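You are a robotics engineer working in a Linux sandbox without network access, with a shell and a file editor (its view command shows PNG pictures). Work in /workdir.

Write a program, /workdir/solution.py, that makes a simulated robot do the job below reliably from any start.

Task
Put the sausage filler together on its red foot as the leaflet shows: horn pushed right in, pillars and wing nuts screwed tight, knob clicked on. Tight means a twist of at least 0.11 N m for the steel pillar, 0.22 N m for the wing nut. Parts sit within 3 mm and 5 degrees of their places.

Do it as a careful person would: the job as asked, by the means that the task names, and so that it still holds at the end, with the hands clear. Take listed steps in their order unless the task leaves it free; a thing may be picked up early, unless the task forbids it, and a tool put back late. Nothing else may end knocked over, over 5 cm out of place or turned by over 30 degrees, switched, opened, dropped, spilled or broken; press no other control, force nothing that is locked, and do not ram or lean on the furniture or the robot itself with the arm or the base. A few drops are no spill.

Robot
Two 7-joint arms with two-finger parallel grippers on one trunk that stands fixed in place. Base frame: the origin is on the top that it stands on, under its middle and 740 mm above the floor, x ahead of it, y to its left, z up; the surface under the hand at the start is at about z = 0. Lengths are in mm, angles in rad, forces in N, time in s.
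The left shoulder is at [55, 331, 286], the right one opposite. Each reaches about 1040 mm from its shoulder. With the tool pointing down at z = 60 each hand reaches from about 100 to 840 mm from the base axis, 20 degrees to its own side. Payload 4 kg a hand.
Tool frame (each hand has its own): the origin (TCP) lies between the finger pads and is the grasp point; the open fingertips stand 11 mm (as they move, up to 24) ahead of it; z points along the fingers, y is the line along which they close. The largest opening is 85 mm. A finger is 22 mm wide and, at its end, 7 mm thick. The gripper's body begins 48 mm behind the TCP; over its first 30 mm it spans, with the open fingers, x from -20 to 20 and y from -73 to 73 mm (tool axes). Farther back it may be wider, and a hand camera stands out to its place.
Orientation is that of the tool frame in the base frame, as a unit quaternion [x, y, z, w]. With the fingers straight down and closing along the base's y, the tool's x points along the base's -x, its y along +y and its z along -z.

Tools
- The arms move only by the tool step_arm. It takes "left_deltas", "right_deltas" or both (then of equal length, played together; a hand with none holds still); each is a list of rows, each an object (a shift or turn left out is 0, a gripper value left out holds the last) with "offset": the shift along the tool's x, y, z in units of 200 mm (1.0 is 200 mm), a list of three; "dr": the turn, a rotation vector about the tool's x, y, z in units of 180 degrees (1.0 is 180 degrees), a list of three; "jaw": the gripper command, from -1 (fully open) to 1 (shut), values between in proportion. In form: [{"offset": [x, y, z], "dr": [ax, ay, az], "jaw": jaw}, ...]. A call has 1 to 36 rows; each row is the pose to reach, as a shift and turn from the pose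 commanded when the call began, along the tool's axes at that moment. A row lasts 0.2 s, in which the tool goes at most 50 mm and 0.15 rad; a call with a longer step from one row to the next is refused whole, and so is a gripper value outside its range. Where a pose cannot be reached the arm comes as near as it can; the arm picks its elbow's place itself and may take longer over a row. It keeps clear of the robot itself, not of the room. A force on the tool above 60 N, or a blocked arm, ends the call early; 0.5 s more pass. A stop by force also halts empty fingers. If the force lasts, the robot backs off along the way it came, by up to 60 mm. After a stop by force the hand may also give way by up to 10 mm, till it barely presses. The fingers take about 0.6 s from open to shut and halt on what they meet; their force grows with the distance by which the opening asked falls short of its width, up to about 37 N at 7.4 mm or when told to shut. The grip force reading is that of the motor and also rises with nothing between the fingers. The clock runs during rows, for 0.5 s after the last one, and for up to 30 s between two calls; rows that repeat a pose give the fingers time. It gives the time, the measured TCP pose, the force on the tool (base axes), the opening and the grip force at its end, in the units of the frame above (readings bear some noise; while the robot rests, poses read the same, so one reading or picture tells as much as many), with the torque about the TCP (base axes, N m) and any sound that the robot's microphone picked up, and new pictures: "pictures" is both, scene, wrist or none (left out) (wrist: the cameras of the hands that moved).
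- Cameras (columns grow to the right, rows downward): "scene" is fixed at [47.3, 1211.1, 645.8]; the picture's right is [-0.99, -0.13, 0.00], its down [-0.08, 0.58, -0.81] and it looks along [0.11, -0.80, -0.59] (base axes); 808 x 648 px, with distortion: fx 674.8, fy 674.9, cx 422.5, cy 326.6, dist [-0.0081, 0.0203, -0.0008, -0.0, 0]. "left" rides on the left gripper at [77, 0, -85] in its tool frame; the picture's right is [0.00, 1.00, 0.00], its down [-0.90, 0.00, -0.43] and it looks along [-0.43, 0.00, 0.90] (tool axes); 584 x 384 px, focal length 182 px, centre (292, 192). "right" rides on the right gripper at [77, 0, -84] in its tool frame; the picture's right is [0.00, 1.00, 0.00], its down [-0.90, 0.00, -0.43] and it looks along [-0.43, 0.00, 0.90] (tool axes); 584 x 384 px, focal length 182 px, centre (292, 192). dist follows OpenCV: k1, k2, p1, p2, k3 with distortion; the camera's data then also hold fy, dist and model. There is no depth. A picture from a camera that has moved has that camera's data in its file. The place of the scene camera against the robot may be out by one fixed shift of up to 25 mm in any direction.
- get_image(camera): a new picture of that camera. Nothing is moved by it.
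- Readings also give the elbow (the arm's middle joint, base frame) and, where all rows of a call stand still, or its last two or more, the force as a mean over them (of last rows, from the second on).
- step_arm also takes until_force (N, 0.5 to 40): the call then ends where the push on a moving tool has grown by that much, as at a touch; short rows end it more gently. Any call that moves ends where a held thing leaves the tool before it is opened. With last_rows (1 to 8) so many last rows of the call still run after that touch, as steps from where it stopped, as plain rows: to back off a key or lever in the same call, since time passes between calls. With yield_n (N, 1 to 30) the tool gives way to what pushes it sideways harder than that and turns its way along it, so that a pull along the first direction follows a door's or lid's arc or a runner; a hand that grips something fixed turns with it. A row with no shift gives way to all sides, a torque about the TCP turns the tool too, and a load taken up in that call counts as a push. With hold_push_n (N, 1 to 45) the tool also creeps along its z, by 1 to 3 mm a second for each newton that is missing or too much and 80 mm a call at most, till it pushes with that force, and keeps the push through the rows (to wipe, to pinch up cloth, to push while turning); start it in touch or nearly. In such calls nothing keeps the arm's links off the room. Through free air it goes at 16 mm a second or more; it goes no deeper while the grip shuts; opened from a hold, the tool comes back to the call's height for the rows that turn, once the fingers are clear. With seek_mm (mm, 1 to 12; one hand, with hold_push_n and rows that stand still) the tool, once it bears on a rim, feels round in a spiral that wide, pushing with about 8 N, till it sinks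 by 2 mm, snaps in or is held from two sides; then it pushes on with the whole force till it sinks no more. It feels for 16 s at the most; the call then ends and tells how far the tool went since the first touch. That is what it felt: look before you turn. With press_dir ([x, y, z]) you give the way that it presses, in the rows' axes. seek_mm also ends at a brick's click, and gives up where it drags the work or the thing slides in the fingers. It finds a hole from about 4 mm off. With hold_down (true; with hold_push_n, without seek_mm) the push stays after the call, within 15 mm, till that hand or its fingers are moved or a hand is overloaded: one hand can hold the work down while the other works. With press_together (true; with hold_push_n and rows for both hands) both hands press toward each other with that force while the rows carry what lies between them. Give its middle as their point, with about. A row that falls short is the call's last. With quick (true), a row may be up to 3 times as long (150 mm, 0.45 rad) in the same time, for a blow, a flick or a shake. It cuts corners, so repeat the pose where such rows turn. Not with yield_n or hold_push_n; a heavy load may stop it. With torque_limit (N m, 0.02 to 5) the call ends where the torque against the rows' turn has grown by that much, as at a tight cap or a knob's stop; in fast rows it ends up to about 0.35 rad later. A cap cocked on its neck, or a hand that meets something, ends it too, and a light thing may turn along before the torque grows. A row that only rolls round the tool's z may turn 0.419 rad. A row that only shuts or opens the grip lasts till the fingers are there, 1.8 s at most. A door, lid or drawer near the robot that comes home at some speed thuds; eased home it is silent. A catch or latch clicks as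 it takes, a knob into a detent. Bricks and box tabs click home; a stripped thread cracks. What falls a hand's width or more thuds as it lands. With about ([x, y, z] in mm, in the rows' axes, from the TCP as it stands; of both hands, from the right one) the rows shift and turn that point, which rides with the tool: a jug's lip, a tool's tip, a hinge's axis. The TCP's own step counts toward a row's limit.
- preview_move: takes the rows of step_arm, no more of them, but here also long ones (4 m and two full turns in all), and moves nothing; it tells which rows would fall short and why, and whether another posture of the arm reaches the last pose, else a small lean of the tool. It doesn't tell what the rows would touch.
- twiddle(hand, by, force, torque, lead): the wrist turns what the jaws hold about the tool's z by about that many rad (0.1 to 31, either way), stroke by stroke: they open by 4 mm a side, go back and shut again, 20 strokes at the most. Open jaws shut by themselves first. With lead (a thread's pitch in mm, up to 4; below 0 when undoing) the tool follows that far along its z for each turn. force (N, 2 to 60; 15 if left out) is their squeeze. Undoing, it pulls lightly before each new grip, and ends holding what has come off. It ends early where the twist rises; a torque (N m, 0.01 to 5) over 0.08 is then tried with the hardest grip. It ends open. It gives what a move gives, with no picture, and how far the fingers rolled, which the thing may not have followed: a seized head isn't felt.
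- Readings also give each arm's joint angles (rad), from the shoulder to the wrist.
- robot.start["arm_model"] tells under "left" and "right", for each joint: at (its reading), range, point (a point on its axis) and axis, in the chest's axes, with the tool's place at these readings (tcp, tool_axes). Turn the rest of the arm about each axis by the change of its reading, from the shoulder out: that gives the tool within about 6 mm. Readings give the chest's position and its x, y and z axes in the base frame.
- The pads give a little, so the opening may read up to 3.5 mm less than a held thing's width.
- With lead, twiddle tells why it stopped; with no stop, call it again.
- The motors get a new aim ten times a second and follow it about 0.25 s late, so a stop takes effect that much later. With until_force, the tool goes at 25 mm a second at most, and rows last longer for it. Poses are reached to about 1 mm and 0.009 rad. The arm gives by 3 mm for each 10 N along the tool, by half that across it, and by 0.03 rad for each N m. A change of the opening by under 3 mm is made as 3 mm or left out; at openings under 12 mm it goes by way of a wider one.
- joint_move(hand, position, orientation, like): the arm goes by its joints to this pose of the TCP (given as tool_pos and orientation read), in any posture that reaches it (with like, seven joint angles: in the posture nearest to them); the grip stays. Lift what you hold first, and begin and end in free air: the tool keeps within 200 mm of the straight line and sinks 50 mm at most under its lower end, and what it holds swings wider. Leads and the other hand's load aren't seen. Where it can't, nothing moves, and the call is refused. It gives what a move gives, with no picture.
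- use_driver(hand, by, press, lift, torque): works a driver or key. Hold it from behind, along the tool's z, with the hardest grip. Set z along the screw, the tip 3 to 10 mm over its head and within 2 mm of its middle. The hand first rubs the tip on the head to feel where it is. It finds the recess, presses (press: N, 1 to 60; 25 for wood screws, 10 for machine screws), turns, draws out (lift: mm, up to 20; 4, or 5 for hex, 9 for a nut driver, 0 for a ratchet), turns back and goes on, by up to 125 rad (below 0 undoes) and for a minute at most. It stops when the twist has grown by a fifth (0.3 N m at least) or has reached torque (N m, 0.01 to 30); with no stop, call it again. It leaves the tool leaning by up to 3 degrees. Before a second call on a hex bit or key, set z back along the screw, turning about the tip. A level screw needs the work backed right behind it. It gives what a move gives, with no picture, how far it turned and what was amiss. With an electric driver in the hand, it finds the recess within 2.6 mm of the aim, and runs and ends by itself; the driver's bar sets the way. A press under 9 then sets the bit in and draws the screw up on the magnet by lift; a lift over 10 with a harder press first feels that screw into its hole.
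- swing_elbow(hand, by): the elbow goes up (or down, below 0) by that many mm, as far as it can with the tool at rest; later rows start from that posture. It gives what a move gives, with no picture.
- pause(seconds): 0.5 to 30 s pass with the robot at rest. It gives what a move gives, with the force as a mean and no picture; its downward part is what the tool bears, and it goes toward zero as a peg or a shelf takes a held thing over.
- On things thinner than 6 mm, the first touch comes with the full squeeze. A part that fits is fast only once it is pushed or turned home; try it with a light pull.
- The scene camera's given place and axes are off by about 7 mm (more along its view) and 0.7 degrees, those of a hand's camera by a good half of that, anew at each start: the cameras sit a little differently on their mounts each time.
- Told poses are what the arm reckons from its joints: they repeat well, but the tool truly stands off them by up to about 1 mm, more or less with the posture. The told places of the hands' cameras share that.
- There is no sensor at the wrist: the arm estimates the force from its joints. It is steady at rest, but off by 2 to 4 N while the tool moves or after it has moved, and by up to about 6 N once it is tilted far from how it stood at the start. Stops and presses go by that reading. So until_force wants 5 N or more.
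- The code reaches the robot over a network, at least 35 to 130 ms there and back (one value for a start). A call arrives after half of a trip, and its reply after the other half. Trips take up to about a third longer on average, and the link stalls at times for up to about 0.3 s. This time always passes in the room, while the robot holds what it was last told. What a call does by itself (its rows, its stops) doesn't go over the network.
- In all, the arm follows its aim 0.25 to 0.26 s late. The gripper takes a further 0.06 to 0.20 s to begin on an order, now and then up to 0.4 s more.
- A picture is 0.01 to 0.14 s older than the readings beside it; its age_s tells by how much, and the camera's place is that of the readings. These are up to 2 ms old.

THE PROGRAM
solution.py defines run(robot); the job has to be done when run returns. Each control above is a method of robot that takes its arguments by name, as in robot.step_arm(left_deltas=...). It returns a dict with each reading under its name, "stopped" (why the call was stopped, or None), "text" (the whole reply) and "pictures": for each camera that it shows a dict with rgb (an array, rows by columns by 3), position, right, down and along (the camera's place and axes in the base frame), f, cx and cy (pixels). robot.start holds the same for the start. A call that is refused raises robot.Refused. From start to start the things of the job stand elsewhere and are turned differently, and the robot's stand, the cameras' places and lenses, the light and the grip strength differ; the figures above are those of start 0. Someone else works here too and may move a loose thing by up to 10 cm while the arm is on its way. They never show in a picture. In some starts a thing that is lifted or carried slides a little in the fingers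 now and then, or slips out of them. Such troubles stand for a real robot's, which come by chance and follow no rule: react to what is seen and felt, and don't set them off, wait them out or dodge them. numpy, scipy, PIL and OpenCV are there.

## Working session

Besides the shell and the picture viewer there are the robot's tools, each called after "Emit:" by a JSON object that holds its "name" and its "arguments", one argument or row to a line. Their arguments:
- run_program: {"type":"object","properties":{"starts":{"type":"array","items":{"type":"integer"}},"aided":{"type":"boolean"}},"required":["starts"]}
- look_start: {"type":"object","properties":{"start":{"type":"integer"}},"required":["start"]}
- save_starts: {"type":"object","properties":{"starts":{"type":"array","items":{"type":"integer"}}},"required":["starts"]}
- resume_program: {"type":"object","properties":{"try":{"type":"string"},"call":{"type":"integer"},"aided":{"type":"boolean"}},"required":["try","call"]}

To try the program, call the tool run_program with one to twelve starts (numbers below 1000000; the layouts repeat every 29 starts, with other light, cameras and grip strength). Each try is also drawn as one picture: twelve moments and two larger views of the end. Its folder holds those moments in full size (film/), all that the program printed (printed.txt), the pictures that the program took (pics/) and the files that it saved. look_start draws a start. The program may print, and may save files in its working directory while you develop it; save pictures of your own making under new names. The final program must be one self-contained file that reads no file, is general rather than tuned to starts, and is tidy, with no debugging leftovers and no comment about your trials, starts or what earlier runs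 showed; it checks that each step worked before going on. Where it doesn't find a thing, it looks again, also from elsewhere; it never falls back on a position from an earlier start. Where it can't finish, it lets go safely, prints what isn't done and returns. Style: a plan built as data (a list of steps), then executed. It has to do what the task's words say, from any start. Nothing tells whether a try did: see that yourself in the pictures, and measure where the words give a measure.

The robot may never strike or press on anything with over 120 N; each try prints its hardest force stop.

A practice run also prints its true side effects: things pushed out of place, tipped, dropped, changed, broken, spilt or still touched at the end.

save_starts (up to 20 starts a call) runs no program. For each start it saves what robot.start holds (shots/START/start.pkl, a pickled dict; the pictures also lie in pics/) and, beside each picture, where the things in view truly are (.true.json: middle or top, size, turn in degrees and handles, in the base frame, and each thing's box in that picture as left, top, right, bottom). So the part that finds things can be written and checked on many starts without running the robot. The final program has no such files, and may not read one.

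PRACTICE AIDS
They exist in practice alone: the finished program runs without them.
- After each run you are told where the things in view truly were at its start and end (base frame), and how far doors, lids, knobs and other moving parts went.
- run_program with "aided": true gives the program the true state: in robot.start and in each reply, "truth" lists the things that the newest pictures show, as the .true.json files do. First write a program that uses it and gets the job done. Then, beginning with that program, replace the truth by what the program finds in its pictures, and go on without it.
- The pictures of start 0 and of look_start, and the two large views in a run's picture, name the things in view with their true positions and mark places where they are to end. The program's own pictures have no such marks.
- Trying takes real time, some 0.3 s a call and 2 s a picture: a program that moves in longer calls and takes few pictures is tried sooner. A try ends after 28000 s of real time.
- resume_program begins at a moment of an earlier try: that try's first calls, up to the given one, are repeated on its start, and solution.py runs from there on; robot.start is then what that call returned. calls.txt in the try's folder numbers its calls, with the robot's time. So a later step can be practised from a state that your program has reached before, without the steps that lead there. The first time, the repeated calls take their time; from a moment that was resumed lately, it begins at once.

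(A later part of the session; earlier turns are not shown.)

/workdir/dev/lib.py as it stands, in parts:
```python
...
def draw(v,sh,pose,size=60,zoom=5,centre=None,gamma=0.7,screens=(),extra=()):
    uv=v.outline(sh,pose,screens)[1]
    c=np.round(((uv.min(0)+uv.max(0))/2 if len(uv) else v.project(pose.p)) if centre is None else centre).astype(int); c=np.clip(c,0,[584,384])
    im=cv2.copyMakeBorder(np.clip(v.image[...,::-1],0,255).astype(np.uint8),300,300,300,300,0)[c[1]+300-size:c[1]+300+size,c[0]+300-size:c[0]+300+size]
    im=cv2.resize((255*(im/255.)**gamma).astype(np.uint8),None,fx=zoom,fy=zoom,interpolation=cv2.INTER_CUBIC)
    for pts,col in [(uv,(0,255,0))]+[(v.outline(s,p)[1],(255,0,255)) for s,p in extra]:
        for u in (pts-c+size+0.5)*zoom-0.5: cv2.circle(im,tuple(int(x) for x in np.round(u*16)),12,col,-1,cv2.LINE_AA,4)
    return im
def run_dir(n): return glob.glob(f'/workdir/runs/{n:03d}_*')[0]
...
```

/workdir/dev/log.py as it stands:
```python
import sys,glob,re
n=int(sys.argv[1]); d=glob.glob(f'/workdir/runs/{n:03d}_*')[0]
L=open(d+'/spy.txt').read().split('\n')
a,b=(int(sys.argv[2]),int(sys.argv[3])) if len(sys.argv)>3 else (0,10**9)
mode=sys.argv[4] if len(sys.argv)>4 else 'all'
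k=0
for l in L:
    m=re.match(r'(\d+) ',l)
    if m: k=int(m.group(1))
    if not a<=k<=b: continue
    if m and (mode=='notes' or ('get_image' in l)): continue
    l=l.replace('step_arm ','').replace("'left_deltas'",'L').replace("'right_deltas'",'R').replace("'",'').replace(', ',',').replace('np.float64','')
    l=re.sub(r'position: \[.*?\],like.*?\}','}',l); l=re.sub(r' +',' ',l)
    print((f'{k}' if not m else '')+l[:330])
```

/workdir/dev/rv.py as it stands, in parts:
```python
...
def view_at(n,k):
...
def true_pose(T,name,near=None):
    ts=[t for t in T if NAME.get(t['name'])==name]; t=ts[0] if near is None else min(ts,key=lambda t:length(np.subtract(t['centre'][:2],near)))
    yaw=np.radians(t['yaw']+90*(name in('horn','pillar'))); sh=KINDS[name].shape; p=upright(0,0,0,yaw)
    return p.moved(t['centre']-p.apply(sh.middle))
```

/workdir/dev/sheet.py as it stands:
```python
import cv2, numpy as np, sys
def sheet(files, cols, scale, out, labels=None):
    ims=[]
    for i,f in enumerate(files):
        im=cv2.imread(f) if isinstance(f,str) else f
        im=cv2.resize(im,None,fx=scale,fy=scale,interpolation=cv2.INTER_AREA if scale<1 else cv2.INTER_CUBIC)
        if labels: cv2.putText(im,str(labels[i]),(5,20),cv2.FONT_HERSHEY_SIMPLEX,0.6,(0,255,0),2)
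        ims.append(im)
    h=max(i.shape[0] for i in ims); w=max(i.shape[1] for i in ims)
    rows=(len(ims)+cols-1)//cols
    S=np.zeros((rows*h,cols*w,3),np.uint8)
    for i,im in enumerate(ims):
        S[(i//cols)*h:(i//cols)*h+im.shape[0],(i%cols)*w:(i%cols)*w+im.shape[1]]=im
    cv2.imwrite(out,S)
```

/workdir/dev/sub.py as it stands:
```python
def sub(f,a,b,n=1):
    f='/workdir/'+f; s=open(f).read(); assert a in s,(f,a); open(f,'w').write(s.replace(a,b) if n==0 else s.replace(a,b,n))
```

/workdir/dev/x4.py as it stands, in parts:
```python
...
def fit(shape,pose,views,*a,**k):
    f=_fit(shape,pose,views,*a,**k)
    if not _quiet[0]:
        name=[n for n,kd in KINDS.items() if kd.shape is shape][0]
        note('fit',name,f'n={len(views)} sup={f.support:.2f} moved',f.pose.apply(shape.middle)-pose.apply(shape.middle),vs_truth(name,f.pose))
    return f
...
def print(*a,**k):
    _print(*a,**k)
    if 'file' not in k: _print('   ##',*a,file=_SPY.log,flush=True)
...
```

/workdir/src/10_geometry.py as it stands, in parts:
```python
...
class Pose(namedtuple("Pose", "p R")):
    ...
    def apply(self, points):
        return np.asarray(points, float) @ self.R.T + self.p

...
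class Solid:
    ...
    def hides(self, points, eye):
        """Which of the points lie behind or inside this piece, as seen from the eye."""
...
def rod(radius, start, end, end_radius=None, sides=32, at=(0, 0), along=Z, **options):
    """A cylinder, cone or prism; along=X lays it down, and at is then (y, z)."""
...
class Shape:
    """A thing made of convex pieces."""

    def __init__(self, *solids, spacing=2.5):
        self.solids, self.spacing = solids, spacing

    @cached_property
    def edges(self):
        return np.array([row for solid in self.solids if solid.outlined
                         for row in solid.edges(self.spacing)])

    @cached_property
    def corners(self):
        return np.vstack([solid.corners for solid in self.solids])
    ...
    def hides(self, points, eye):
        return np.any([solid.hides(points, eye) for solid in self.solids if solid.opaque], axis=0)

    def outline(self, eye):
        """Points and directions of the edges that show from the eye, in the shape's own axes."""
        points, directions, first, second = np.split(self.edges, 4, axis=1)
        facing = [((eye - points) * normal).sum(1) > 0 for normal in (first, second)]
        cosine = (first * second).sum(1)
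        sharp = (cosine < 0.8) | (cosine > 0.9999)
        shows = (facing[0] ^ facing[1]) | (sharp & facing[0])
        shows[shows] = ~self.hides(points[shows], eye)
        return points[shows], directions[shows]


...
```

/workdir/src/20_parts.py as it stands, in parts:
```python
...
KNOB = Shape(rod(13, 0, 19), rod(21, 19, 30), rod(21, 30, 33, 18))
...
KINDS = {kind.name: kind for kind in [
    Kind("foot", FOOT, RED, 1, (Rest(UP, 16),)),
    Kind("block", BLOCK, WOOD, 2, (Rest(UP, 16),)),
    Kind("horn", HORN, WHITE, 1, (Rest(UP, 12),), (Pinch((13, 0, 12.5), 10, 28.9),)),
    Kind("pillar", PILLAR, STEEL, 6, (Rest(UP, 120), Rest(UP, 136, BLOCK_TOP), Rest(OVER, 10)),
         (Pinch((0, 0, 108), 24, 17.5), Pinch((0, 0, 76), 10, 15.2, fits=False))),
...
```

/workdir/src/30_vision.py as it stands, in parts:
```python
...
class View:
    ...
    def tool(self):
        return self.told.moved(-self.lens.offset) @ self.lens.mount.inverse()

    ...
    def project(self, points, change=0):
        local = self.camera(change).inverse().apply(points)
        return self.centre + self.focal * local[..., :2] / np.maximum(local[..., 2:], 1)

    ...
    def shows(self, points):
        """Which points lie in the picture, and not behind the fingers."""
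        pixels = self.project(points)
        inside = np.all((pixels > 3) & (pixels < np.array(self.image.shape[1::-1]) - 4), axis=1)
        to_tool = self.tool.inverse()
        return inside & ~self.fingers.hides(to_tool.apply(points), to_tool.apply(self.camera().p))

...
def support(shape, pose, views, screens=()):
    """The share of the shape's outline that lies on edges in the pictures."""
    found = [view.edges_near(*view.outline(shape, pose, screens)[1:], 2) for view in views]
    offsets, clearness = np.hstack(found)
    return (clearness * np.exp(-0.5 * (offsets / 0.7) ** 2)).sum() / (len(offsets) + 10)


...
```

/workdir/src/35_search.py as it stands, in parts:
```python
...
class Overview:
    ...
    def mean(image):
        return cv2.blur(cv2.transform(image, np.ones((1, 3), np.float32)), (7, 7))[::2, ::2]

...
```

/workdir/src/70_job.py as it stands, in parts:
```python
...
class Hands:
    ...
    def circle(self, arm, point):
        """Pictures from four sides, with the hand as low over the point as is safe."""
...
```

```bash
cd /workdir && python3 dev/log.py 39 320 480 | cut -c1-260 | head -150
```

```text
320 1116.2 {L: 1} p=[309.6,30.8,232.7] F=[-0.1,0.4,-0.7] T=[-0.18,-0.11,0.1] w=16.0 g=0.0 q=1.82,0.74,1.63,1.82,-0.75,1.43,1.52 
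321 1117.6 {L: 1} p=[309.6,30.9,232.6] F=[0.0,0.4,-0.6] T=[-0.19,-0.09,0.1] w=85.1 g=0.0 q=1.82,0.74,1.63,1.82,-0.75,1.43,1.52 
322 # fit nut n=1 sup=0.38 moved [ 0.94 0.52 -0.55] err [ 1.49 0.21 -0.3 ] yaw 88.7/-84.0 tilt 1.8/0 z0 [168.0,189.0]
322 ## nut: done
322 # =========== STEP 9 buffer at spy call 322
322 # > take buffer left tilt 7 fits True [ 285.43 -307.37 0. ]->[310.36 -30.31 168. ]
323 1121.0 {L: 1} p=[309.7,30.9,234.8] F=[-0.2,0.4,-1.5] T=[-0.25,-0.02,0.08] w=85.1 g=0.1 q=1.82,0.74,1.63,1.81,-0.74,1.44,1.52 
324 1126.0 joint_move {hand: left,} p=[285.0,-305.0,234.1] F=[-0.6,-0.1,-0.7] T=[-0.22,0.04,0.04] w=85.1 g=0.0 q=1.22,0.87,-0.01,0.76,0.00,1.39,0.08 
325 # fit buffer n=1 sup=0.62 moved [-0.66 -1.55 0. ] err [-0.23 -0.93 0. ] yaw 105.0/-113.0 tilt 0.0/0 z0 [0.0,14.0]
326 1127.4 {L: 1} p=[283.8,-306.4,234.5] F=[-0.6,0.7,-0.9] T=[-0.37,-0.06,0.05] w=37.5 g=0.1 q=1.22,0.86,-0.02,0.77,0.00,1.37,0.08 
327 1134.5 {L: 32,until_force: 9} p=[284.1,-306.1,76.0] F=[-0.5,-1.3,1.7] T=[0.07,-0.06,0.08] w=37.5 g=0.1 q=1.21,0.99,-0.03,1.03,0.01,1.00,0.08 
327 # feel False short [0. 0.3 0.09] 
328 1135.3 {L: 1} p=[284.0,-305.9,71.5] F=[-0.3,-1.2,1.5] T=[0.02,-0.07,0.11] w=37.5 g=0.1 q=1.21,0.99,-0.03,1.03,0.01,0.99,0.08 
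329 # fit buffer n=1 sup=0.50 moved [-0.47 0.8 0. ] err [-0.69 -0.13 0. ] yaw 105.0/-113.0 tilt 0.0/0 z0 [0.0,14.0]
330 1137.9 {L: 9,until_force: 9} p=[284.2,-305.9,30.9] F=[-0.5,0.1,0.8] T=[0.0,-0.09,-0.13] w=37.5 g=0.0 q=1.22,1.04,-0.03,1.06,0.01,0.91,0.07 
330 # feel False short [ 0.57 -0.3 -0.01] 
331 1138.8 {L: 1} p=[283.8,-305.8,26.7] F=[-0.2,0.2,-1.0] T=[-0.13,-0.09,0.0] w=37.5 g=0.1 q=1.21,1.04,-0.03,1.07,0.02,0.89,0.07 
332 1139.8 {L: 1} p=[282.8,-306.0,27.0] F=[0.3,0.9,0.1] T=[-0.09,-0.01,-0.04] w=24.1 g=12.1 q=1.22,1.04,-0.03,1.07,0.02,0.89,0.07 
332 # > insert 
332 # > bring 
333 1140.8 {L: 6} p=[283.7,-305.9,86.7] F=[1.7,-1.0,-0.6] T=[-0.18,0.32,-0.06] w=23.5 g=0.0 q=1.21,0.97,-0.03,1.03,0.02,1.01,0.07 stopped in row 2 (left hand): the held thing left the tool; the commanded pose is now the measured one
333 ## buffer: the part slipped out of the fingers
333 # > recover 
333 # > see_cargo 
334 # fit buffer n=1 sup=0.09 moved [-0.05 0.14 -0.03] err [ 0.37 -0.24 59.84] yaw 105.0/-113.0 tilt 0.1/0 z0 [0.0,14.0]
334 # fit buffer n=1 sup=0.10 moved [-0.49 1.8 1.12] err [-0.07 1.41 60.99] yaw 105.0/-113.0 tilt 7.9/0 z0 [0.0,14.0]
334 # fit buffer n=1 sup=0.14 moved [-0.42 1.72 -0.43] err [ 0. 1.34 54.44] yaw 105.0/-113.0 tilt 12.0/0 z0 [0.0,14.0]
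334 # fit buffer n=1 sup=0.11 moved [ 0.5 -1.76 0.91] err [ 0.92 -2.15 50.77] yaw 105.0/-113.0 tilt 8.0/0 z0 [0.0,14.0]
334 # > let_go 
335 1142.0 {L: 1} p=[283.6,-306.0,86.6] F=[1.6,-0.9,-0.7] T=[-0.21,0.24,-0.04] w=36.7 g=0.2 q=1.21,0.97,-0.03,1.03,0.02,1.01,0.07 
335 # > look_round 
335 # > circle 
336 1143.5 {L: 4} p=[283.7,-305.7,241.7] F=[0.8,-0.6,-2.3] T=[-0.15,-0.06,0.1] w=36.7 g=0.0 q=1.21,0.86,-0.04,0.75,0.02,1.40,0.07 
337 1144.8 {L: 1} p=[283.7,-305.8,241.7] F=[1.1,-0.3,-1.4] T=[-0.19,0.02,-0.07] w=84.8 g=0.1 q=1.21,0.86,-0.04,0.75,0.02,1.40,0.07 
338 1151.1 joint_move {hand: left,} p=[309.6,679.5,359.9] F=[1.4,-0.2,-0.3] T=[-0.07,0.04,0.0] w=84.8 g=0.0 q=-0.93,0.28,0.03,1.36,-0.01,1.50,0.01 
339 1158.5 joint_move {hand: right,} p=[329.0,-301.1,189.4] F=[0.6,-0.4,1.9] T=[-0.07,0.06,0.12] w=84.8 g=0.0 q=-0.01,0.08,-0.11,2.20,0.01,0.85,-2.30 
341 1163.8 joint_move {hand: right,} p=[328.9,-300.6,189.2] F=[0.3,-0.8,0.0] T=[0.04,0.02,-0.09] w=84.8 g=0.0 q=0.04,0.08,-0.07,2.21,0.01,0.85,-0.81 
343 1169.4 joint_move {hand: right,} p=[329.3,-300.6,188.6] F=[-0.1,-0.9,-0.1] T=[0.08,-0.16,-0.01] w=84.8 g=0.1 q=0.05,0.08,-0.06,2.21,0.01,0.85,0.79 
345 1174.6 joint_move {hand: right,} p=[329.0,-300.5,188.8] F=[0.1,-0.4,-0.1] T=[-0.09,0.01,-0.03] w=84.8 g=0.1 q=0.06,0.08,-0.04,2.21,0.00,0.85,2.30 
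346 # fit knob n=4 sup=0.58 moved [0.23 0.44 0. ] err [ 1.08 -0.15 -0.5 ] yaw -0.0/-12.0 tilt 0.0/0 z0 [0.0,33.0]
346 # sightings buffer [(0.64,284,-308,7),(0.32,286,-308,13),(0.11,507,-111,13),(0.09,508,-113,7)]
346 # search buffer (array([ 284.,-308., 7.]),err [ 0.3 -0.1 0. ] yaw -0.0/-113.0 tilt 0.0/0 z0 [0.0,14.0])
346 # > take buffer left tilt 7 fits True [ 284.3 -308.1 0. ]->[310.36 -30.31 168. ]
347 1185.2 joint_move {hand: right,} p=[310.3,-679.8,359.8] F=[-0.5,-0.9,0.5] T=[0.15,-0.03,-0.02] w=84.8 g=0.1 q=-0.95,0.28,0.01,1.36,-0.00,1.50,0.00 
348 1192.2 joint_move {hand: left,} p=[283.7,-305.6,241.4] F=[0.6,1.8,-1.1] T=[-0.33,-0.1,0.02] w=84.8 g=0.2 q=1.21,0.87,-0.04,0.74,0.02,1.41,0.07 
349 # fit buffer n=1 sup=0.53 moved [-0.61 -1.11 0. ] err [-0.3 -1.21 0. ] yaw -75.0/-113.0 tilt 0.0/0 z0 [0.0,14.0]
350 1193.7 {L: 1} p=[282.7,-305.9,242.4] F=[0.3,0.7,-0.2] T=[-0.24,-0.19,-0.14] w=37.2 g=0.1 q=1.22,0.86,-0.04,0.75,0.02,1.40,0.07 
351 1201.1 {L: 34,until_force: 9} p=[283.0,-306.9,75.2] F=[0.2,-1.0,0.4] T=[0.08,-0.06,-0.03] w=37.2 g=0.1 q=1.21,0.99,-0.05,1.02,0.04,1.00,0.07 
351 # feel False short [-0.02 -0.23 -0.71] 
352 1201.9 {L: 1} p=[283.3,-307.0,72.4] F=[0.0,-0.3,-0.3] T=[-0.12,0.03,0.05] w=37.2 g=0.1 q=1.20,0.99,-0.05,1.03,0.03,0.99,0.06 
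353 # fit buffer n=1 sup=0.58 moved [-0.42 1.23 0. ] err [-0.73 0.02 0. ] yaw -75.0/-113.0 tilt 0.0/0 z0 [0.0,14.0]
354 1204.5 {L: 9,until_force: 9} p=[282.9,-305.1,31.0] F=[-0.2,-0.2,-0.3] T=[-0.07,-0.05,-0.03] w=37.2 g=0.1 q=1.22,1.04,-0.02,1.07,0.01,0.90,0.07 
354 # feel False short [0.3 0.34 0.09] 
355 1205.3 {L: 1} p=[282.9,-305.7,26.9] F=[-0.1,-0.1,0.9] T=[-0.19,-0.01,0.08] w=37.2 g=0.1 q=1.22,1.04,-0.02,1.07,0.01,0.89,0.08 
356 1207.4 {L: 1} p=[282.7,-305.6,26.8] F=[-0.2,0.2,1.6] T=[-0.19,0.0,0.08] w=22.7 g=25.2 q=1.22,1.04,-0.02,1.07,0.01,0.89,0.08 
356 # > insert 
356 # > bring 
357 1208.4 {L: 6} p=[282.1,-306.3,57.5] F=[0.7,0.3,-1.1] T=[-0.09,0.09,0.12] w=24.4 g=0.0 q=1.22,1.00,-0.02,1.06,0.01,0.95,0.08 stopped in row 1 (left hand): the held thing left the tool; the commanded pose is now the measured one
357 ## buffer: the part slipped out of the fingers
357 # > recover 
357 # > see_cargo 
358 # fit buffer n=1 sup=0.13 moved [ 0.02 -0.13 0.02] err [-1.33 -0.61 30.55] yaw -75.2/-112.0 tilt 0.2/0 z0 [0.0,14.0]
358 # fit buffer n=1 sup=0.13 moved [ 0.43 -1.49 1.95] err [-0.92 -1.97 32.47] yaw -75.2/-112.0 tilt 4.0/0 z0 [0.0,14.0]
358 # fit buffer n=1 sup=0.16 moved [ 0.12 -0.42 2.18] err [-1.24 -0.91 27.7 ] yaw -75.2/-112.0 tilt 3.0/0 z0 [0.0,14.0]
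358 # fit buffer n=1 sup=0.18 moved [ 0.74 -2.65 1.92] err [-0.62 -3.13 22.44] yaw -75.2/-112.0 tilt 1.7/0 z0 [0.0,14.0]
358 # > let_go 
359 1209.5 {L: 1} p=[282.1,-306.3,57.6] F=[0.9,0.1,-1.1] T=[-0.1,0.14,0.11] w=37.5 g=0.1 q=1.22,1.00,-0.02,1.05,0.01,0.95,0.08 
359 # > look_round 
359 # > circle 
360 1211.9 {L: 5} p=[281.7,-306.7,240.7] F=[0.7,0.7,0.4] T=[-0.13,-0.02,-0.01] w=37.5 g=0.0 q=1.22,0.86,-0.03,0.75,0.01,1.40,0.07 
361 1213.1 {L: 1} p=[282.2,-306.5,240.9] F=[0.5,0.4,0.7] T=[-0.11,-0.06,-0.02] w=85.1 g=0.0 q=1.22,0.86,-0.03,0.75,0.01,1.40,0.07 
362 1219.4 joint_move {hand: left,} p=[310.0,679.8,360.3] F=[1.9,-1.0,-0.7] T=[0.14,0.17,-0.09] w=85.1 g=0.0 q=-0.90,0.28,0.07,1.36,-0.02,1.50,0.02 
363 1226.8 joint_move {hand: right,} p=[328.5,-300.9,188.9] F=[-0.3,0.0,0.5] T=[-0.12,-0.11,0.08] w=84.8 g=0.1 q=-0.01,0.08,-0.12,2.21,0.01,0.85,-2.31 
365 1232.1 joint_move {hand: right,} p=[328.8,-301.1,188.8] F=[-0.8,-0.3,0.4] T=[-0.02,-0.17,-0.04] w=84.8 g=0.0 q=0.02,0.08,-0.09,2.21,0.01,0.85,-0.81 
367 1237.7 joint_move {hand: right,} p=[328.8,-300.7,189.2] F=[-0.2,0.3,-0.4] T=[-0.17,-0.02,-0.04] w=84.8 g=0.1 q=0.03,0.08,-0.08,2.21,0.01,0.85,0.79 
369 1243.0 joint_move {hand: right,} p=[329.2,-300.7,189.0] F=[-0.6,-0.4,0.7] T=[-0.24,0.12,-0.04] w=84.8 g=0.0 q=0.03,0.08,-0.07,2.21,0.01,0.85,2.29 
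370 # fit knob n=4 sup=0.60 moved [-0.14 -0.05 0. ] err [ 0.95 -0.2 -0.5 ] yaw -0.0/-12.0 tilt 0.0/0 z0 [0.0,33.0]
370 # sightings buffer [(0.63,284,-308,7),(0.29,286,-308,13),(0.11,507,-111,13),(0.1,509,-115,7)]
370 # search buffer (array([ 284.,-308., 7.]),err [ 0.13 -0.25 0. ] yaw -0.0/-112.0 tilt 0.0/0 z0 [0.0,14.0])
370 # > take buffer left tilt 7 fits True [ 284.13 -308.25 0. ]->[310.36 -30.31 168. ]
371 1253.5 joint_move {hand: right,} p=[311.1,-680.0,359.7] F=[0.1,-0.2,0.4] T=[-0.13,0.08,-0.08] w=84.8 g=0.1 q=-0.95,0.28,0.01,1.35,-0.00,1.51,0.00 
372 1263.1 joint_move {hand: left,} p=[284.1,-306.0,239.1] F=[0.4,0.4,-0.7] T=[-0.12,-0.08,0.0] w=85.1 g=0.0 q=1.20,0.87,-0.04,0.73,-0.02,1.42,-2.79 
373 # fit buffer n=1 sup=0.53 moved [-0.33 -0.72 0. ] err [-0.2 -0.97 0. ] yaw 90.0/-112.0 tilt 0.0/0 z0 [0.0,14.0]
374 1264.6 {L: 1} p=[284.1,-306.1,239.2] F=[0.3,0.4,-0.7] T=[-0.12,-0.09,0.0] w=36.7 g=0.1 q=1.20,0.87,-0.04,0.73,-0.02,1.42,-2.79 
375 1271.8 {L: 33,until_force: 9} p=[283.5,-306.7,75.6] F=[0.7,-0.6,0.6] T=[0.17,-0.01,0.07] w=36.7 g=0.0 q=1.20,0.99,-0.02,1.02,-0.03,1.01,-2.77 
375 # feel False short [-0.3 -0.35 -0.31] 
376 1272.6 {L: 1} p=[284.3,-305.5,72.0] F=[0.7,-0.4,0.1] T=[-0.13,0.06,0.1] w=36.7 g=0.0 q=1.20,1.00,-0.02,1.02,-0.03,1.00,-2.76 
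377 # fit buffer n=1 sup=0.54 moved [-0.39 -0.38 0. ] err [-0.58 -1.36 0. ] yaw 90.0/-112.0 tilt 0.0/0 z0 [0.0,14.0]
378 1275.1 {L: 9,until_force: 9} p=[283.6,-307.8,30.6] F=[-1.2,-0.5,-0.6] T=[-0.06,-0.14,0.14] w=36.7 g=0.0 q=1.20,1.05,-0.02,1.05,-0.04,0.91,-2.76 
378 # feel False short [ 0.18 -1.06 -0.31] 
379 1275.9 {L: 1} p=[282.5,-306.4,27.5] F=[0.1,-0.9,-0.6] T=[0.01,-0.15,0.08] w=36.7 g=0.1 q=1.21,1.05,-0.02,1.05,-0.04,0.92,-2.76 
380 1277.1 {L: 1} p=[282.4,-306.3,27.4] F=[0.1,-0.8,-0.6] T=[0.01,-0.16,0.08] w=24.1 g=0.1 q=1.21,1.05,-0.02,1.05,-0.04,0.92,-2.76 
380 # > insert 
380 # > bring 
381 1279.1 {L: 6} p=[282.7,-305.9,259.6] F=[-0.4,-0.3,-1.4] T=[-0.03,-0.03,0.0] w=24.1 g=0.9 q=1.22,0.87,0.02,0.67,-0.06,1.49,-2.78 
382 1282.4 joint_move {hand: left,} p=[312.3,-27.1,259.4] F=[0.9,-0.7,0.1] T=[0.04,-0.04,-0.05] w=24.1 g=0.8 q=0.75,0.33,-0.15,1.64,-0.08,1.14,-1.91 
383 1283.2 {L: 1,until_force: 9} p=[311.7,-28.1,257.7] F=[0.6,-0.4,0.3] T=[-0.1,0.02,0.05] w=24.1 g=1.0 q=0.76,0.33,-0.15,1.64,-0.08,1.13,-1.92 
383 # feel False short [-0.2 -0.43 0.3 ] [310.1 -30.73 230.3 ]
384 1284.0 {L: 1} p=[311.8,-28.0,253.3] F=[0.6,-0.4,1.0] T=[-0.1,-0.06,0.08] w=24.1 g=0.8 q=0.76,0.33,-0.15,1.65,-0.08,1.12,-1.91 
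384 # > see_cargo 
385 # fit buffer n=1 sup=0.48 moved [-0.03 0.08 -0.09] err [-0.8 -0.56 -0.2 ] yaw 59.8/-142.0 tilt 0.9/0 z0 [226.0,240.0]
385 # fit buffer n=1 sup=0.49 moved [-0.45 -0.64 -1.07] err [-1.22 -1.27 -1.18] yaw 59.8/-142.0 tilt 1.4/0 z0 [226.0,240.0]
385 # fit buffer n=1 sup=0.44 moved [-1.14 -1.95 1.44] err [-1.91 -2.59 -3.67] yaw 59.8/-142.0 tilt 19.1/0 z0 [226.0,240.0]
385 # fit buffer n=1 sup=0.27 moved [-0.37 -0.49 -3.79] err [ -1.14 -1.12 -13.9 ] yaw 59.9/-142.0 tilt 2.6/0 z0 [226.0,240.0]
386 1285.0 {L: 1} p=[311.9,-27.7,247.6] F=[1.0,0.6,-0.2] T=[-0.03,0.03,0.1] w=24.1 g=0.6 q=0.74,0.33,-0.15,1.67,-0.09,1.09,-1.90 
387 1285.8 {L: 1} p=[312.8,-27.1,243.2] F=[-0.3,0.3,1.0] T=[-0.17,-0.21,0.09] w=24.1 g=1.0 q=0.74,0.34,-0.15,1.68,-0.09,1.08,-1.89 
388 1286.6 {L: 1} p=[311.7,-27.3,239.1] F=[-0.4,0.8,1.2] T=[-0.22,0.02,0.13] w=24.1 g=1.1 q=0.74,0.34,-0.15,1.69,-0.09,1.06,-1.89 
389 1292.0 {L: 24,until_force: 6} p=[312.1,-28.0,192.9] F=[0.3,0.3,0.5] T=[-0.19,-0.06,0.2] w=24.1 g=0.4 q=0.74,0.40,-0.15,1.76,-0.10,0.94,-1.87 
389 # feel False short [ 0.01 -0.53 0.46] [310.2 -30.78 165.46]
389 # > let_go 
390 1293.0 {L: 1} p=[312.0,-28.0,192.7] F=[-0.1,0.4,-0.6] T=[-0.23,-0.05,0.21] w=36.7 g=0.0 q=0.74,0.40,-0.15,1.76,-0.10,0.94,-1.87 
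390 # > shows_in_place 
391 1293.8 {L: 1} p=[311.1,-27.3,223.0] F=[1.0,-0.1,-2.3] T=[-0.09,0.11,-0.1] w=36.7 g=0.0 q=0.74,0.36,-0.15,1.71,-0.10,1.03,-1.88 
392 1295.0 {L: 1} p=[311.4,-27.3,223.2] F=[1.1,0.0,-1.8] T=[-0.14,0.08,-0.09] w=85.1 g=0.2 q=0.74,0.36,-0.15,1.71,-0.10,1.03,-1.88 
393 # fit buffer n=1 sup=0.57 moved [-1.1 -2.03 -0.83] err [-0.74 -1.34 -0.83] yaw 59.9/-143.0 tilt 0.6/0 z0 [168.0,182.0]
393 ## buffer: done
393 # =========== STEP 10 knob at spy call 393
393 # > take knob left tilt 0 fits True [ 373.95 -191.2 0. ]->[310.36 -30.31 193. ]
394 1296.9 {L: 1} p=[311.3,-27.0,241.6] F=[0.2,-0.6,-1.8] T=[-0.06,-0.01,-0.05] w=85.1 g=0.0 q=0.74,0.34,-0.15,1.68,-0.10,1.08,-1.89 
395 1300.2 joint_move {hand: left,} p=[374.2,-191.2,241.8] F=[1.3,0.9,-1.2] T=[-0.22,0.15,-0.02] w=85.1 g=0.0 q=1.03,0.78,-0.00,0.89,0.01,1.47,-1.03 
396 # fit knob n=1 sup=0.60 moved [-0.06 -0.46 0. ] err [ 0.88 -0.66 -0.5 ] yaw -0.0/-12.0 tilt 0.0/0 z0 [0.0,33.0]
397 1301.7 {L: 1} p=[374.2,-191.1,241.9] F=[1.3,0.8,-1.1] T=[-0.21,0.15,-0.03] w=54.3 g=0.0 q=1.03,0.78,-0.00,0.90,0.01,1.47,-1.03 
398 1308.5 {L: 31,until_force: 9} p=[372.9,-192.7,87.5] F=[1.1,0.1,1.9] T=[-0.15,0.1,-0.01] w=54.3 g=0.0 q=1.02,0.91,-0.01,1.16,0.00,1.07,-1.03 
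398 # feel False short [-0.98 -1.04 -0.56] 
399 1309.2 {L: 1} p=[373.5,-192.2,84.0] F=[-0.2,0.1,-0.3] T=[-0.24,-0.21,0.1] w=54.3 g=0.0 q=1.03,0.91,-0.00,1.15,0.00,1.08,-1.03 
400 # fit knob n=1 sup=0.55 moved [-1.1 -0.38 0. ] err [-0.21 -1.04 -0.5 ] yaw -0.0/-12.0 tilt 0.0/0 z0 [0.0,33.0]
401 1311.8 {L: 9,until_force: 9} p=[373.4,-191.6,43.8] F=[-0.1,-0.5,0.3] T=[0.0,-0.15,0.13] w=54.3 g=0.2 q=1.03,0.97,-0.00,1.18,0.00,0.99,-1.03 
401 # feel False short [0.61 0.44 0.74] 
402 1312.6 {L: 1} p=[372.6,-192.6,38.6] F=[-0.7,0.2,0.8] T=[-0.09,-0.08,0.08] w=54.3 g=0.1 q=1.03,0.97,-0.00,1.20,0.00,0.97,-1.03 
403 1313.8 {L: 1} p=[372.7,-192.6,39.0] F=[-0.7,0.0,1.2] T=[-0.09,-0.08,0.08] w=41.7 g=33.9 q=1.03,0.97,-0.00,1.20,0.00,0.97,-1.03 
403 # > insert 
403 # > bring 
404 1316.4 {L: 6} p=[371.9,-193.5,270.9] F=[0.2,0.3,0.3] T=[-0.15,-0.07,-0.1] w=41.7 g=34.2 q=1.03,0.77,0.00,0.82,-0.00,1.54,-1.03 
405 1321.2 joint_move {hand: left,} p=[310.3,-30.3,270.3] F=[-1.1,-1.8,-1.9] T=[0.08,-0.28,-0.07] w=41.7 g=33.6 q=0.94,0.34,-0.03,1.56,0.00,1.23,0.35 
406 1322.0 {L: 1,until_force: 9} p=[310.4,-30.3,269.1] F=[-0.8,-1.7,-0.3] T=[0.14,-0.26,-0.14] w=41.7 g=33.5 q=0.94,0.35,-0.03,1.56,0.02,1.24,0.34 
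406 # feel False short [ 0.06 -0.07 0.1 ] [310.48 -30.11 230.11]
407 1322.8 {L: 1} p=[310.6,-30.2,265.1] F=[-0.3,-0.2,-0.1] T=[-0.04,-0.13,-0.06] w=41.7 g=33.3 q=0.93,0.34,-0.03,1.58,0.01,1.22,0.35 
407 # > see_cargo 
408 # fit knob n=1 sup=0.33 moved [0.07 0.26 0.1 ] err [-0.6 0.95 -0.53] yaw -75.6/-87.0 tilt 0.7/0 z0 [226.0,259.0]
408 # fit knob n=1 sup=0.34 moved [ 0.93 -2.65 2.59] err [ 0.26 -1.96 1.96] yaw -75.6/-87.0 tilt 3.9/0 z0 [226.0,259.0]
408 # fit knob n=1 sup=0.44 moved [-0.16 0.45 4.33] err [-0.83 1.15 -1.3 ] yaw -75.6/-87.0 tilt 14.5/0 z0 [226.0,259.0]
408 # fit knob n=1 sup=0.31 moved [-0.24 0.98 -0.96] err [ -0.91 1.67 -11.6 ] yaw -75.6/-87.0 tilt 1.6/0 z0 [226.0,259.0]
409 1323.9 {L: 1} p=[310.2,-30.0,258.7] F=[0.6,-0.8,0.0] T=[0.01,0.03,-0.04] w=41.7 g=34.0 q=0.93,0.34,-0.03,1.61,0.00,1.18,0.35 
410 1325.4 {L: 1} p=[310.3,-30.5,255.4] F=[1.3,-0.7,-0.8] T=[-0.03,0.0,-0.02] w=41.7 g=34.0 q=0.93,0.35,-0.03,1.61,0.01,1.18,0.34 
411 1326.2 {L: 1} p=[309.7,-29.2,251.1] F=[1.1,-1.4,-0.5] T=[0.04,-0.05,0.03] w=41.7 g=34.3 q=0.93,0.34,-0.03,1.63,0.00,1.15,0.35 
412 1329.4 {L: 12,until_force: 6} p=[310.1,-30.2,233.0] F=[-0.1,0.1,0.4] T=[-0.18,-0.16,-0.05] w=41.7 g=34.0 q=0.93,0.36,-0.04,1.66,0.01,1.10,0.34 stopped in row 12 (left hand): the force on the tool changed by as much as was asked; the commanded pose now lies
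412 # feel True short [-0.08 -0.07 4.11] [310.31 -30.47 194.11]
412 # > let_go 
413 1330.5 {L: 1} p=[310.1,-30.3,233.0] F=[0.0,0.6,-0.8] T=[-0.22,-0.17,-0.02] w=54.0 g=0.1 q=0.93,0.37,-0.04,1.65,0.01,1.11,0.34 
414 1331.4 {L: 1} p=[309.7,-30.3,275.2] F=[0.6,0.2,-0.9] T=[-0.12,0.06,0.04] w=54.0 g=0.0 q=0.93,0.33,-0.04,1.56,0.01,1.23,0.34 
```

```bash
cd /workdir/dev && cat lib.py | head -60 && cat > t.py <<'E'
from rv import *
import sys
n,k,name=int(sys.argv[1]),int(sys.argv[2]),sys.argv[3]
v,T=view_at(n,k)
pose=true_pose(T,name,v.tool.p[:2])
img=v.image.clip(0,255).astype(np.uint8)
S=5
pts,pix,nrm=v.outline(KINDS[name].shape,pose)
c=pix.mean(0).astype(int); x0,y0=max(0,c[0]-100),max(0,c[1]-75)
crop=cv2.resize(img[y0:y0+150,x0:x0+200],None,fx=S,fy=S,interpolation=cv2.INTER_CUBIC)
o=crop.copy()
for p in pix: cv2.circle(o,tuple(((p-(x0,y0)+.5)*S).astype(int).tolist()),2,(0,255,0),-1)
cv2.imwrite('out/a.png',np.hstack([crop,o])[...,::-1])
print(support(KINDS[name].shape,pose,[v]))
E
python3 t.py 39 408 knob
```

```text
import sys,os,glob,pickle,json
exec(''.join(open(f).read()+'\n' for f in sorted(glob.glob('/workdir/src/*.py'))))
from sheet import sheet
np.set_printoptions(precision=2,suppress=True,linewidth=200)
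def draw(v,sh,pose,size=60,zoom=5,centre=None,gamma=0.7,screens=(),extra=()):
    uv=v.outline(sh,pose,screens)[1]
    c=np.round(((uv.min(0)+uv.max(0))/2 if len(uv) else v.project(pose.p)) if centre is None else centre).astype(int); c=np.clip(c,0,[584,384])
    im=cv2.copyMakeBorder(np.clip(v.image[...,::-1],0,255).astype(np.uint8),300,300,300,300,0)[c[1]+300-size:c[1]+300+size,c[0]+300-size:c[0]+300+size]
    im=cv2.resize((255*(im/255.)**gamma).astype(np.uint8),None,fx=zoom,fy=zoom,interpolation=cv2.INTER_CUBIC)
    for pts,col in [(uv,(0,255,0))]+[(v.outline(s,p)[1],(255,0,255)) for s,p in extra]:
        for u in (pts-c+size+0.5)*zoom-0.5: cv2.circle(im,tuple(int(x) for x in np.round(u*16)),12,col,-1,cv2.LINE_AA,4)
    return im
def run_dir(n): return glob.glob(f'/workdir/runs/{n:03d}_*')[0]
def reply(n,k): return pickle.load(open(f'{run_dir(n)}/r{k:04d}.pkl','rb'))
def crop(n,k,box=(192,100,392,280),zoom=3,gamma=0.7):
    p=list(reply(n,k)['pictures'].values())[0]; im=p['rgb'][box[1]:box[3],box[0]:box[2],::-1]
    im=cv2.resize((255*(im/255.)**gamma).astype(np.uint8),None,fx=zoom,fy=zoom,interpolation=cv2.INTER_CUBIC)
    cv2.putText(im,str(k),(5,20),0,0.6,(0,255,0),2); return im
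0.3216430784249653
```

View /workdir/dev/out/a.png

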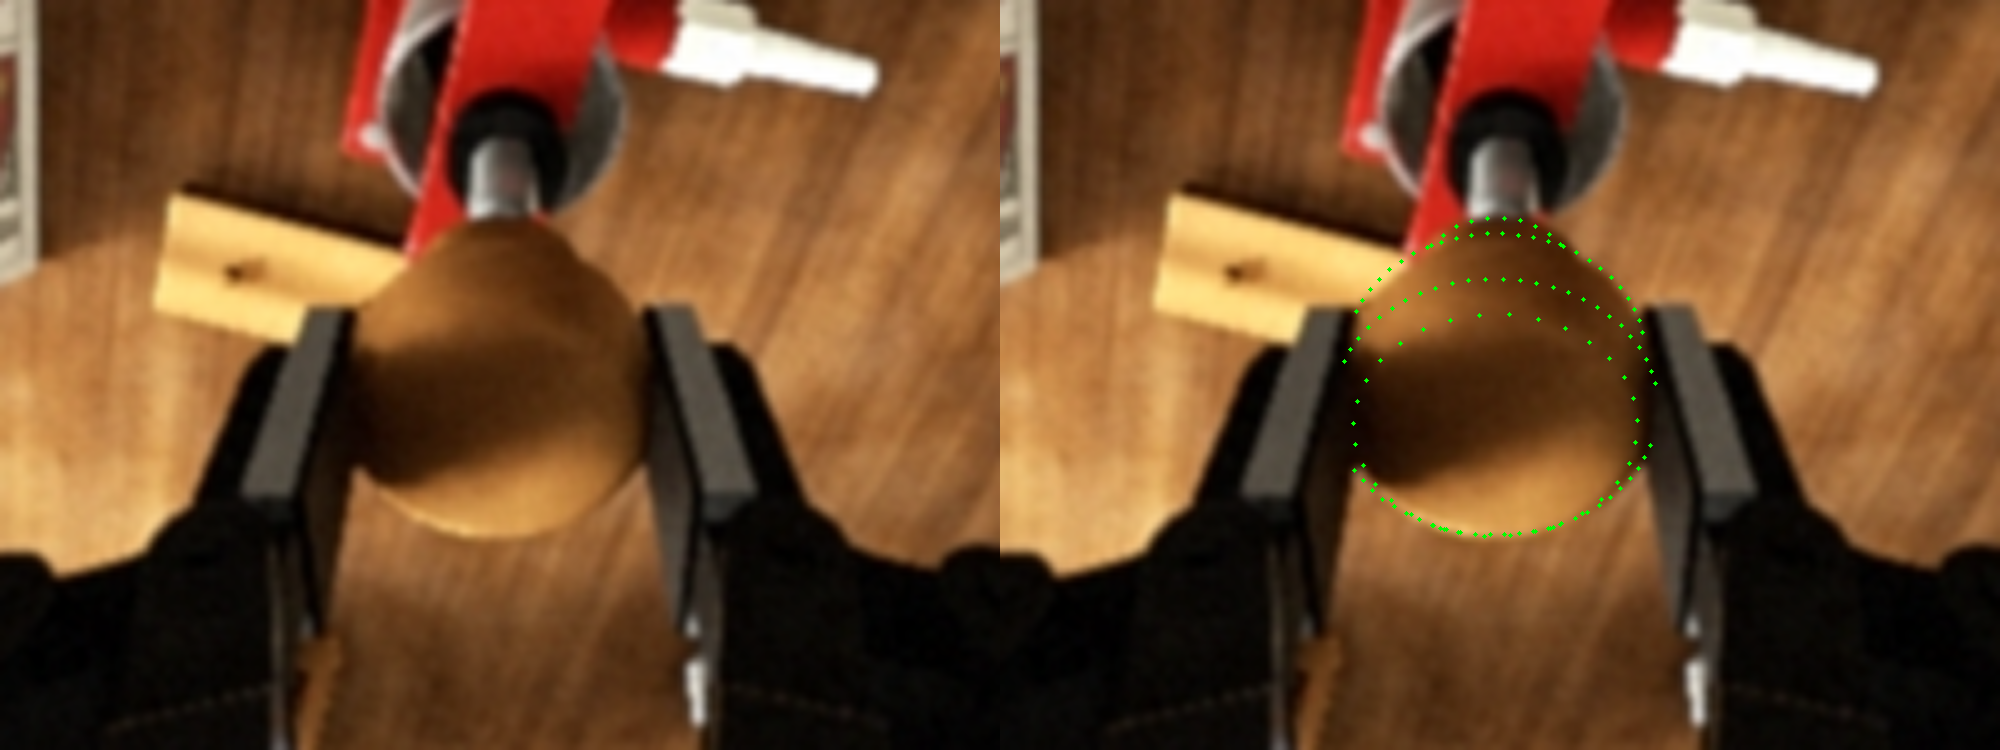

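```bash
cd /workdir/dev && python3 - <<'E'
from sub import sub
sub('src/10_geometry.py','''    """A thing made of convex pieces."""

    def __init__(self, *solids, spacing=2.5):
        self.solids, self.spacing = solids, spacing
''','''    """A thing made of convex pieces; of a smooth one only the contour shows."""

    def __init__(self, *solids, spacing=2.5, smooth=False):
        self.solids, self.spacing, self.smooth = solids, spacing, smooth
''')
sub('src/10_geometry.py','''        sharp = (cosine < 0.8) | (cosine > 0.9999)
''','''        sharp = ((cosine < 0.8) | (cosine > 0.9999)) & (not self.smooth)
''')
E
ls ../runs/039_start47/r0*.pkl | tail -12
cat > t2.py <<'E'
from rv import *
import glob,re
ks=[int(f[-8:-4]) for f in sorted(glob.glob(run_dir(39)+'/r0*.pkl'))]
ks=[k for k in ks if k>=395]
ims=[]
for k in ks[:6]:
    v,T=view_at(39,k)
    try: pose=true_pose(T,'knob')
    except: continue
    ims.append(draw(v,Shape(rod(1,0,1)),pose,size=45,zoom=5,centre=v.project(pose.apply(KNOB.middle))))
cv2.imwrite('out/a.png',np.hstack(ims[:4]))
print(ks)
E
python3 t2.py; ls ../runs/029_start35 ../runs/039_start47/film | head -60
```

```text
../runs/039_start47/r0370.pkl
../runs/039_start47/r0373.pkl
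../runs/039_start47/r0377.pkl
../runs/039_start47/r0385.pkl
../runs/039_start47/r0393.pkl
../runs/039_start47/r0396.pkl
../runs/039_start47/r0400.pkl
../runs/039_start47/r0408.pkl
../runs/039_start47/r0423.pkl
../runs/039_start47/r0425.pkl
../runs/039_start47/r0427.pkl
../runs/039_start47/r0429.pkl
[396, 400, 408, 423, 425, 427, 429]
../runs/029_start35:
calls.txt
film
film.png
pics
printed.txt
r0001.pkl
r0005.pkl
r0012.pkl
r0014.pkl
r0015.pkl
r0019.pkl
r0021.pkl
r0023.pkl
r0025.pkl
r0028.pkl
r0035.pkl
r0039.pkl
r0041.pkl
r0053.pkl
solution.py
spy.txt
start.pkl

../runs/039_start47/film:
00_580s.png
01_644s.png
02_678s.png
03_757s.png
04_799s.png
05_888s.png
06_936s.png
07_1038s.png
08_1094s.png
09_1227s.png
10_1292s.png
11_1374s.png
```

View /workdir/dev/out/a.png

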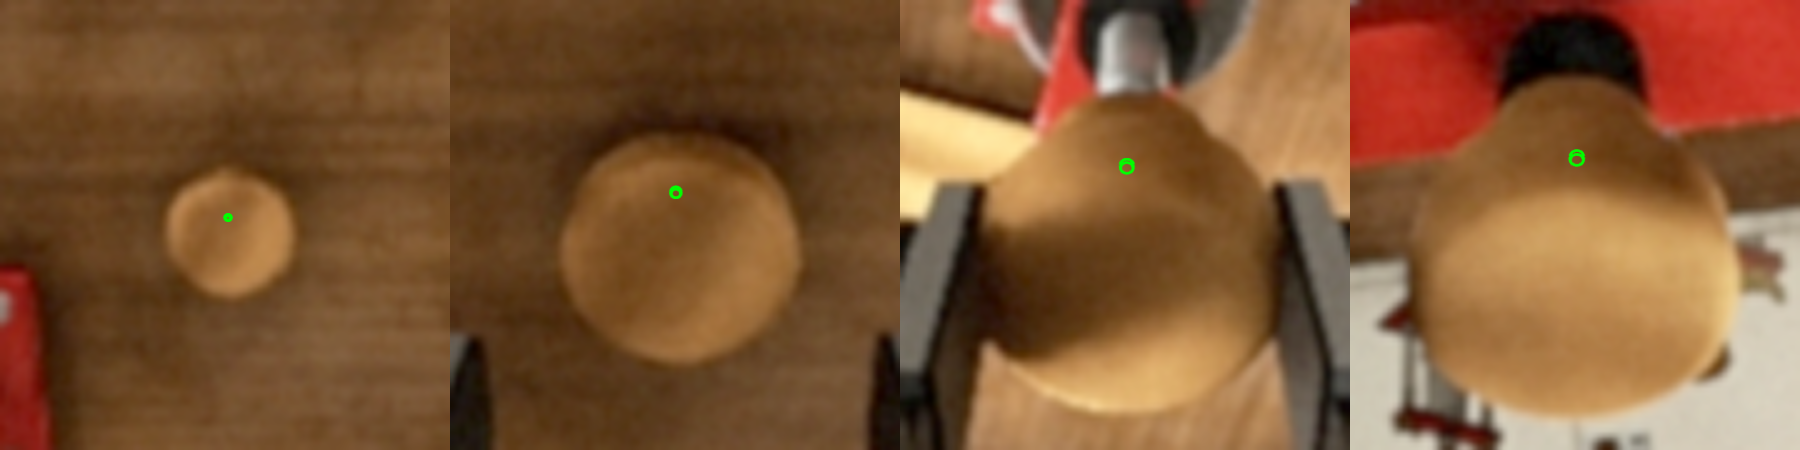

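```bash
cd /workdir/dev && python3 - <<'E'
from sub import sub
sub('src/10_geometry.py','''        sharp = ((cosine < 0.8) | (cosine > 0.9999)) & (not self.smooth)
''','''        sharp = (cosine < 0.8) | (cosine > 0.9999)
''')
sub('src/10_geometry.py','''        shows[shows] = ~self.hides(points[shows], eye)
''','''        beyond = self.smooth * (points[shows] - eye)
        shows[shows] = ~self.hides(points[shows] + beyond, eye)
''')
E
cat > t2.py <<'E'
from rv import *
from scipy.optimize import minimize
D=[]
for k in (400,408,423,425,427,429):
    v,T=view_at(39,k); D.append((v,true_pose(T,'knob')))
def shape(p):
    r0,z1,z2,z3,rt=p
    return Shape(rod(r0,0,z1),rod(r0,z1,z2,21),rod(21,z2,z3),rod(21,z3,33,rt),smooth=True)
def sc(p,show=False):
    sh=shape(p); F=[fit(sh,pose,[v],np.array([.7,.7,.3,0,0,0]),(2,1.5)) for v,pose in D]
    if show: print([round(f.support,2) for f in F],[ (f.pose.p-pose.p).round(1) for f,(v,pose) in zip(F,D)]); cv2.imwrite('out/a.png',np.hstack([draw(v,sh,f.pose,size=45,zoom=4) for f,(v,_) in list(zip(F,D))[1:5]]))
    return np.mean([f.support for f in F])
p=np.array([13,12,22,28,17.]); b=sc(p)
for it in range(3):
    for i,st in enumerate([.5,2,1,1,1.5]):
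        for sg in (1,-1):
            while True:
                q=p.copy(); q[i]+=sg*st
                if not(0<q[1]<q[2]<q[3]<33): break
                s=sc(q)
                if s>b: p,b=q,s
                else: break
    print(p,b)
sc(p,True)
E
python3 t2.py
```

```text
[14.5 20.  21.  30.  15.5] 0.5569571095084332
[14.  20.  21.  30.  15.5] 0.5696525528371511
[14.  20.  21.  30.  15.5] 0.5696525528371511
[np.float64(0.7), np.float64(0.53), np.float64(0.53), np.float64(0.45), np.float64(0.63), np.float64(0.59)] [array([ 0.6, -1. , -0.3]), array([-0.4,  0.1,  0.1]), array([-0.2, -0.4, -0.2]), array([ 0.2, -0.6, -0.2]), array([ 0.5, -0.5, -0.2]), array([ 0.3, -0. ,  0.1])]
```

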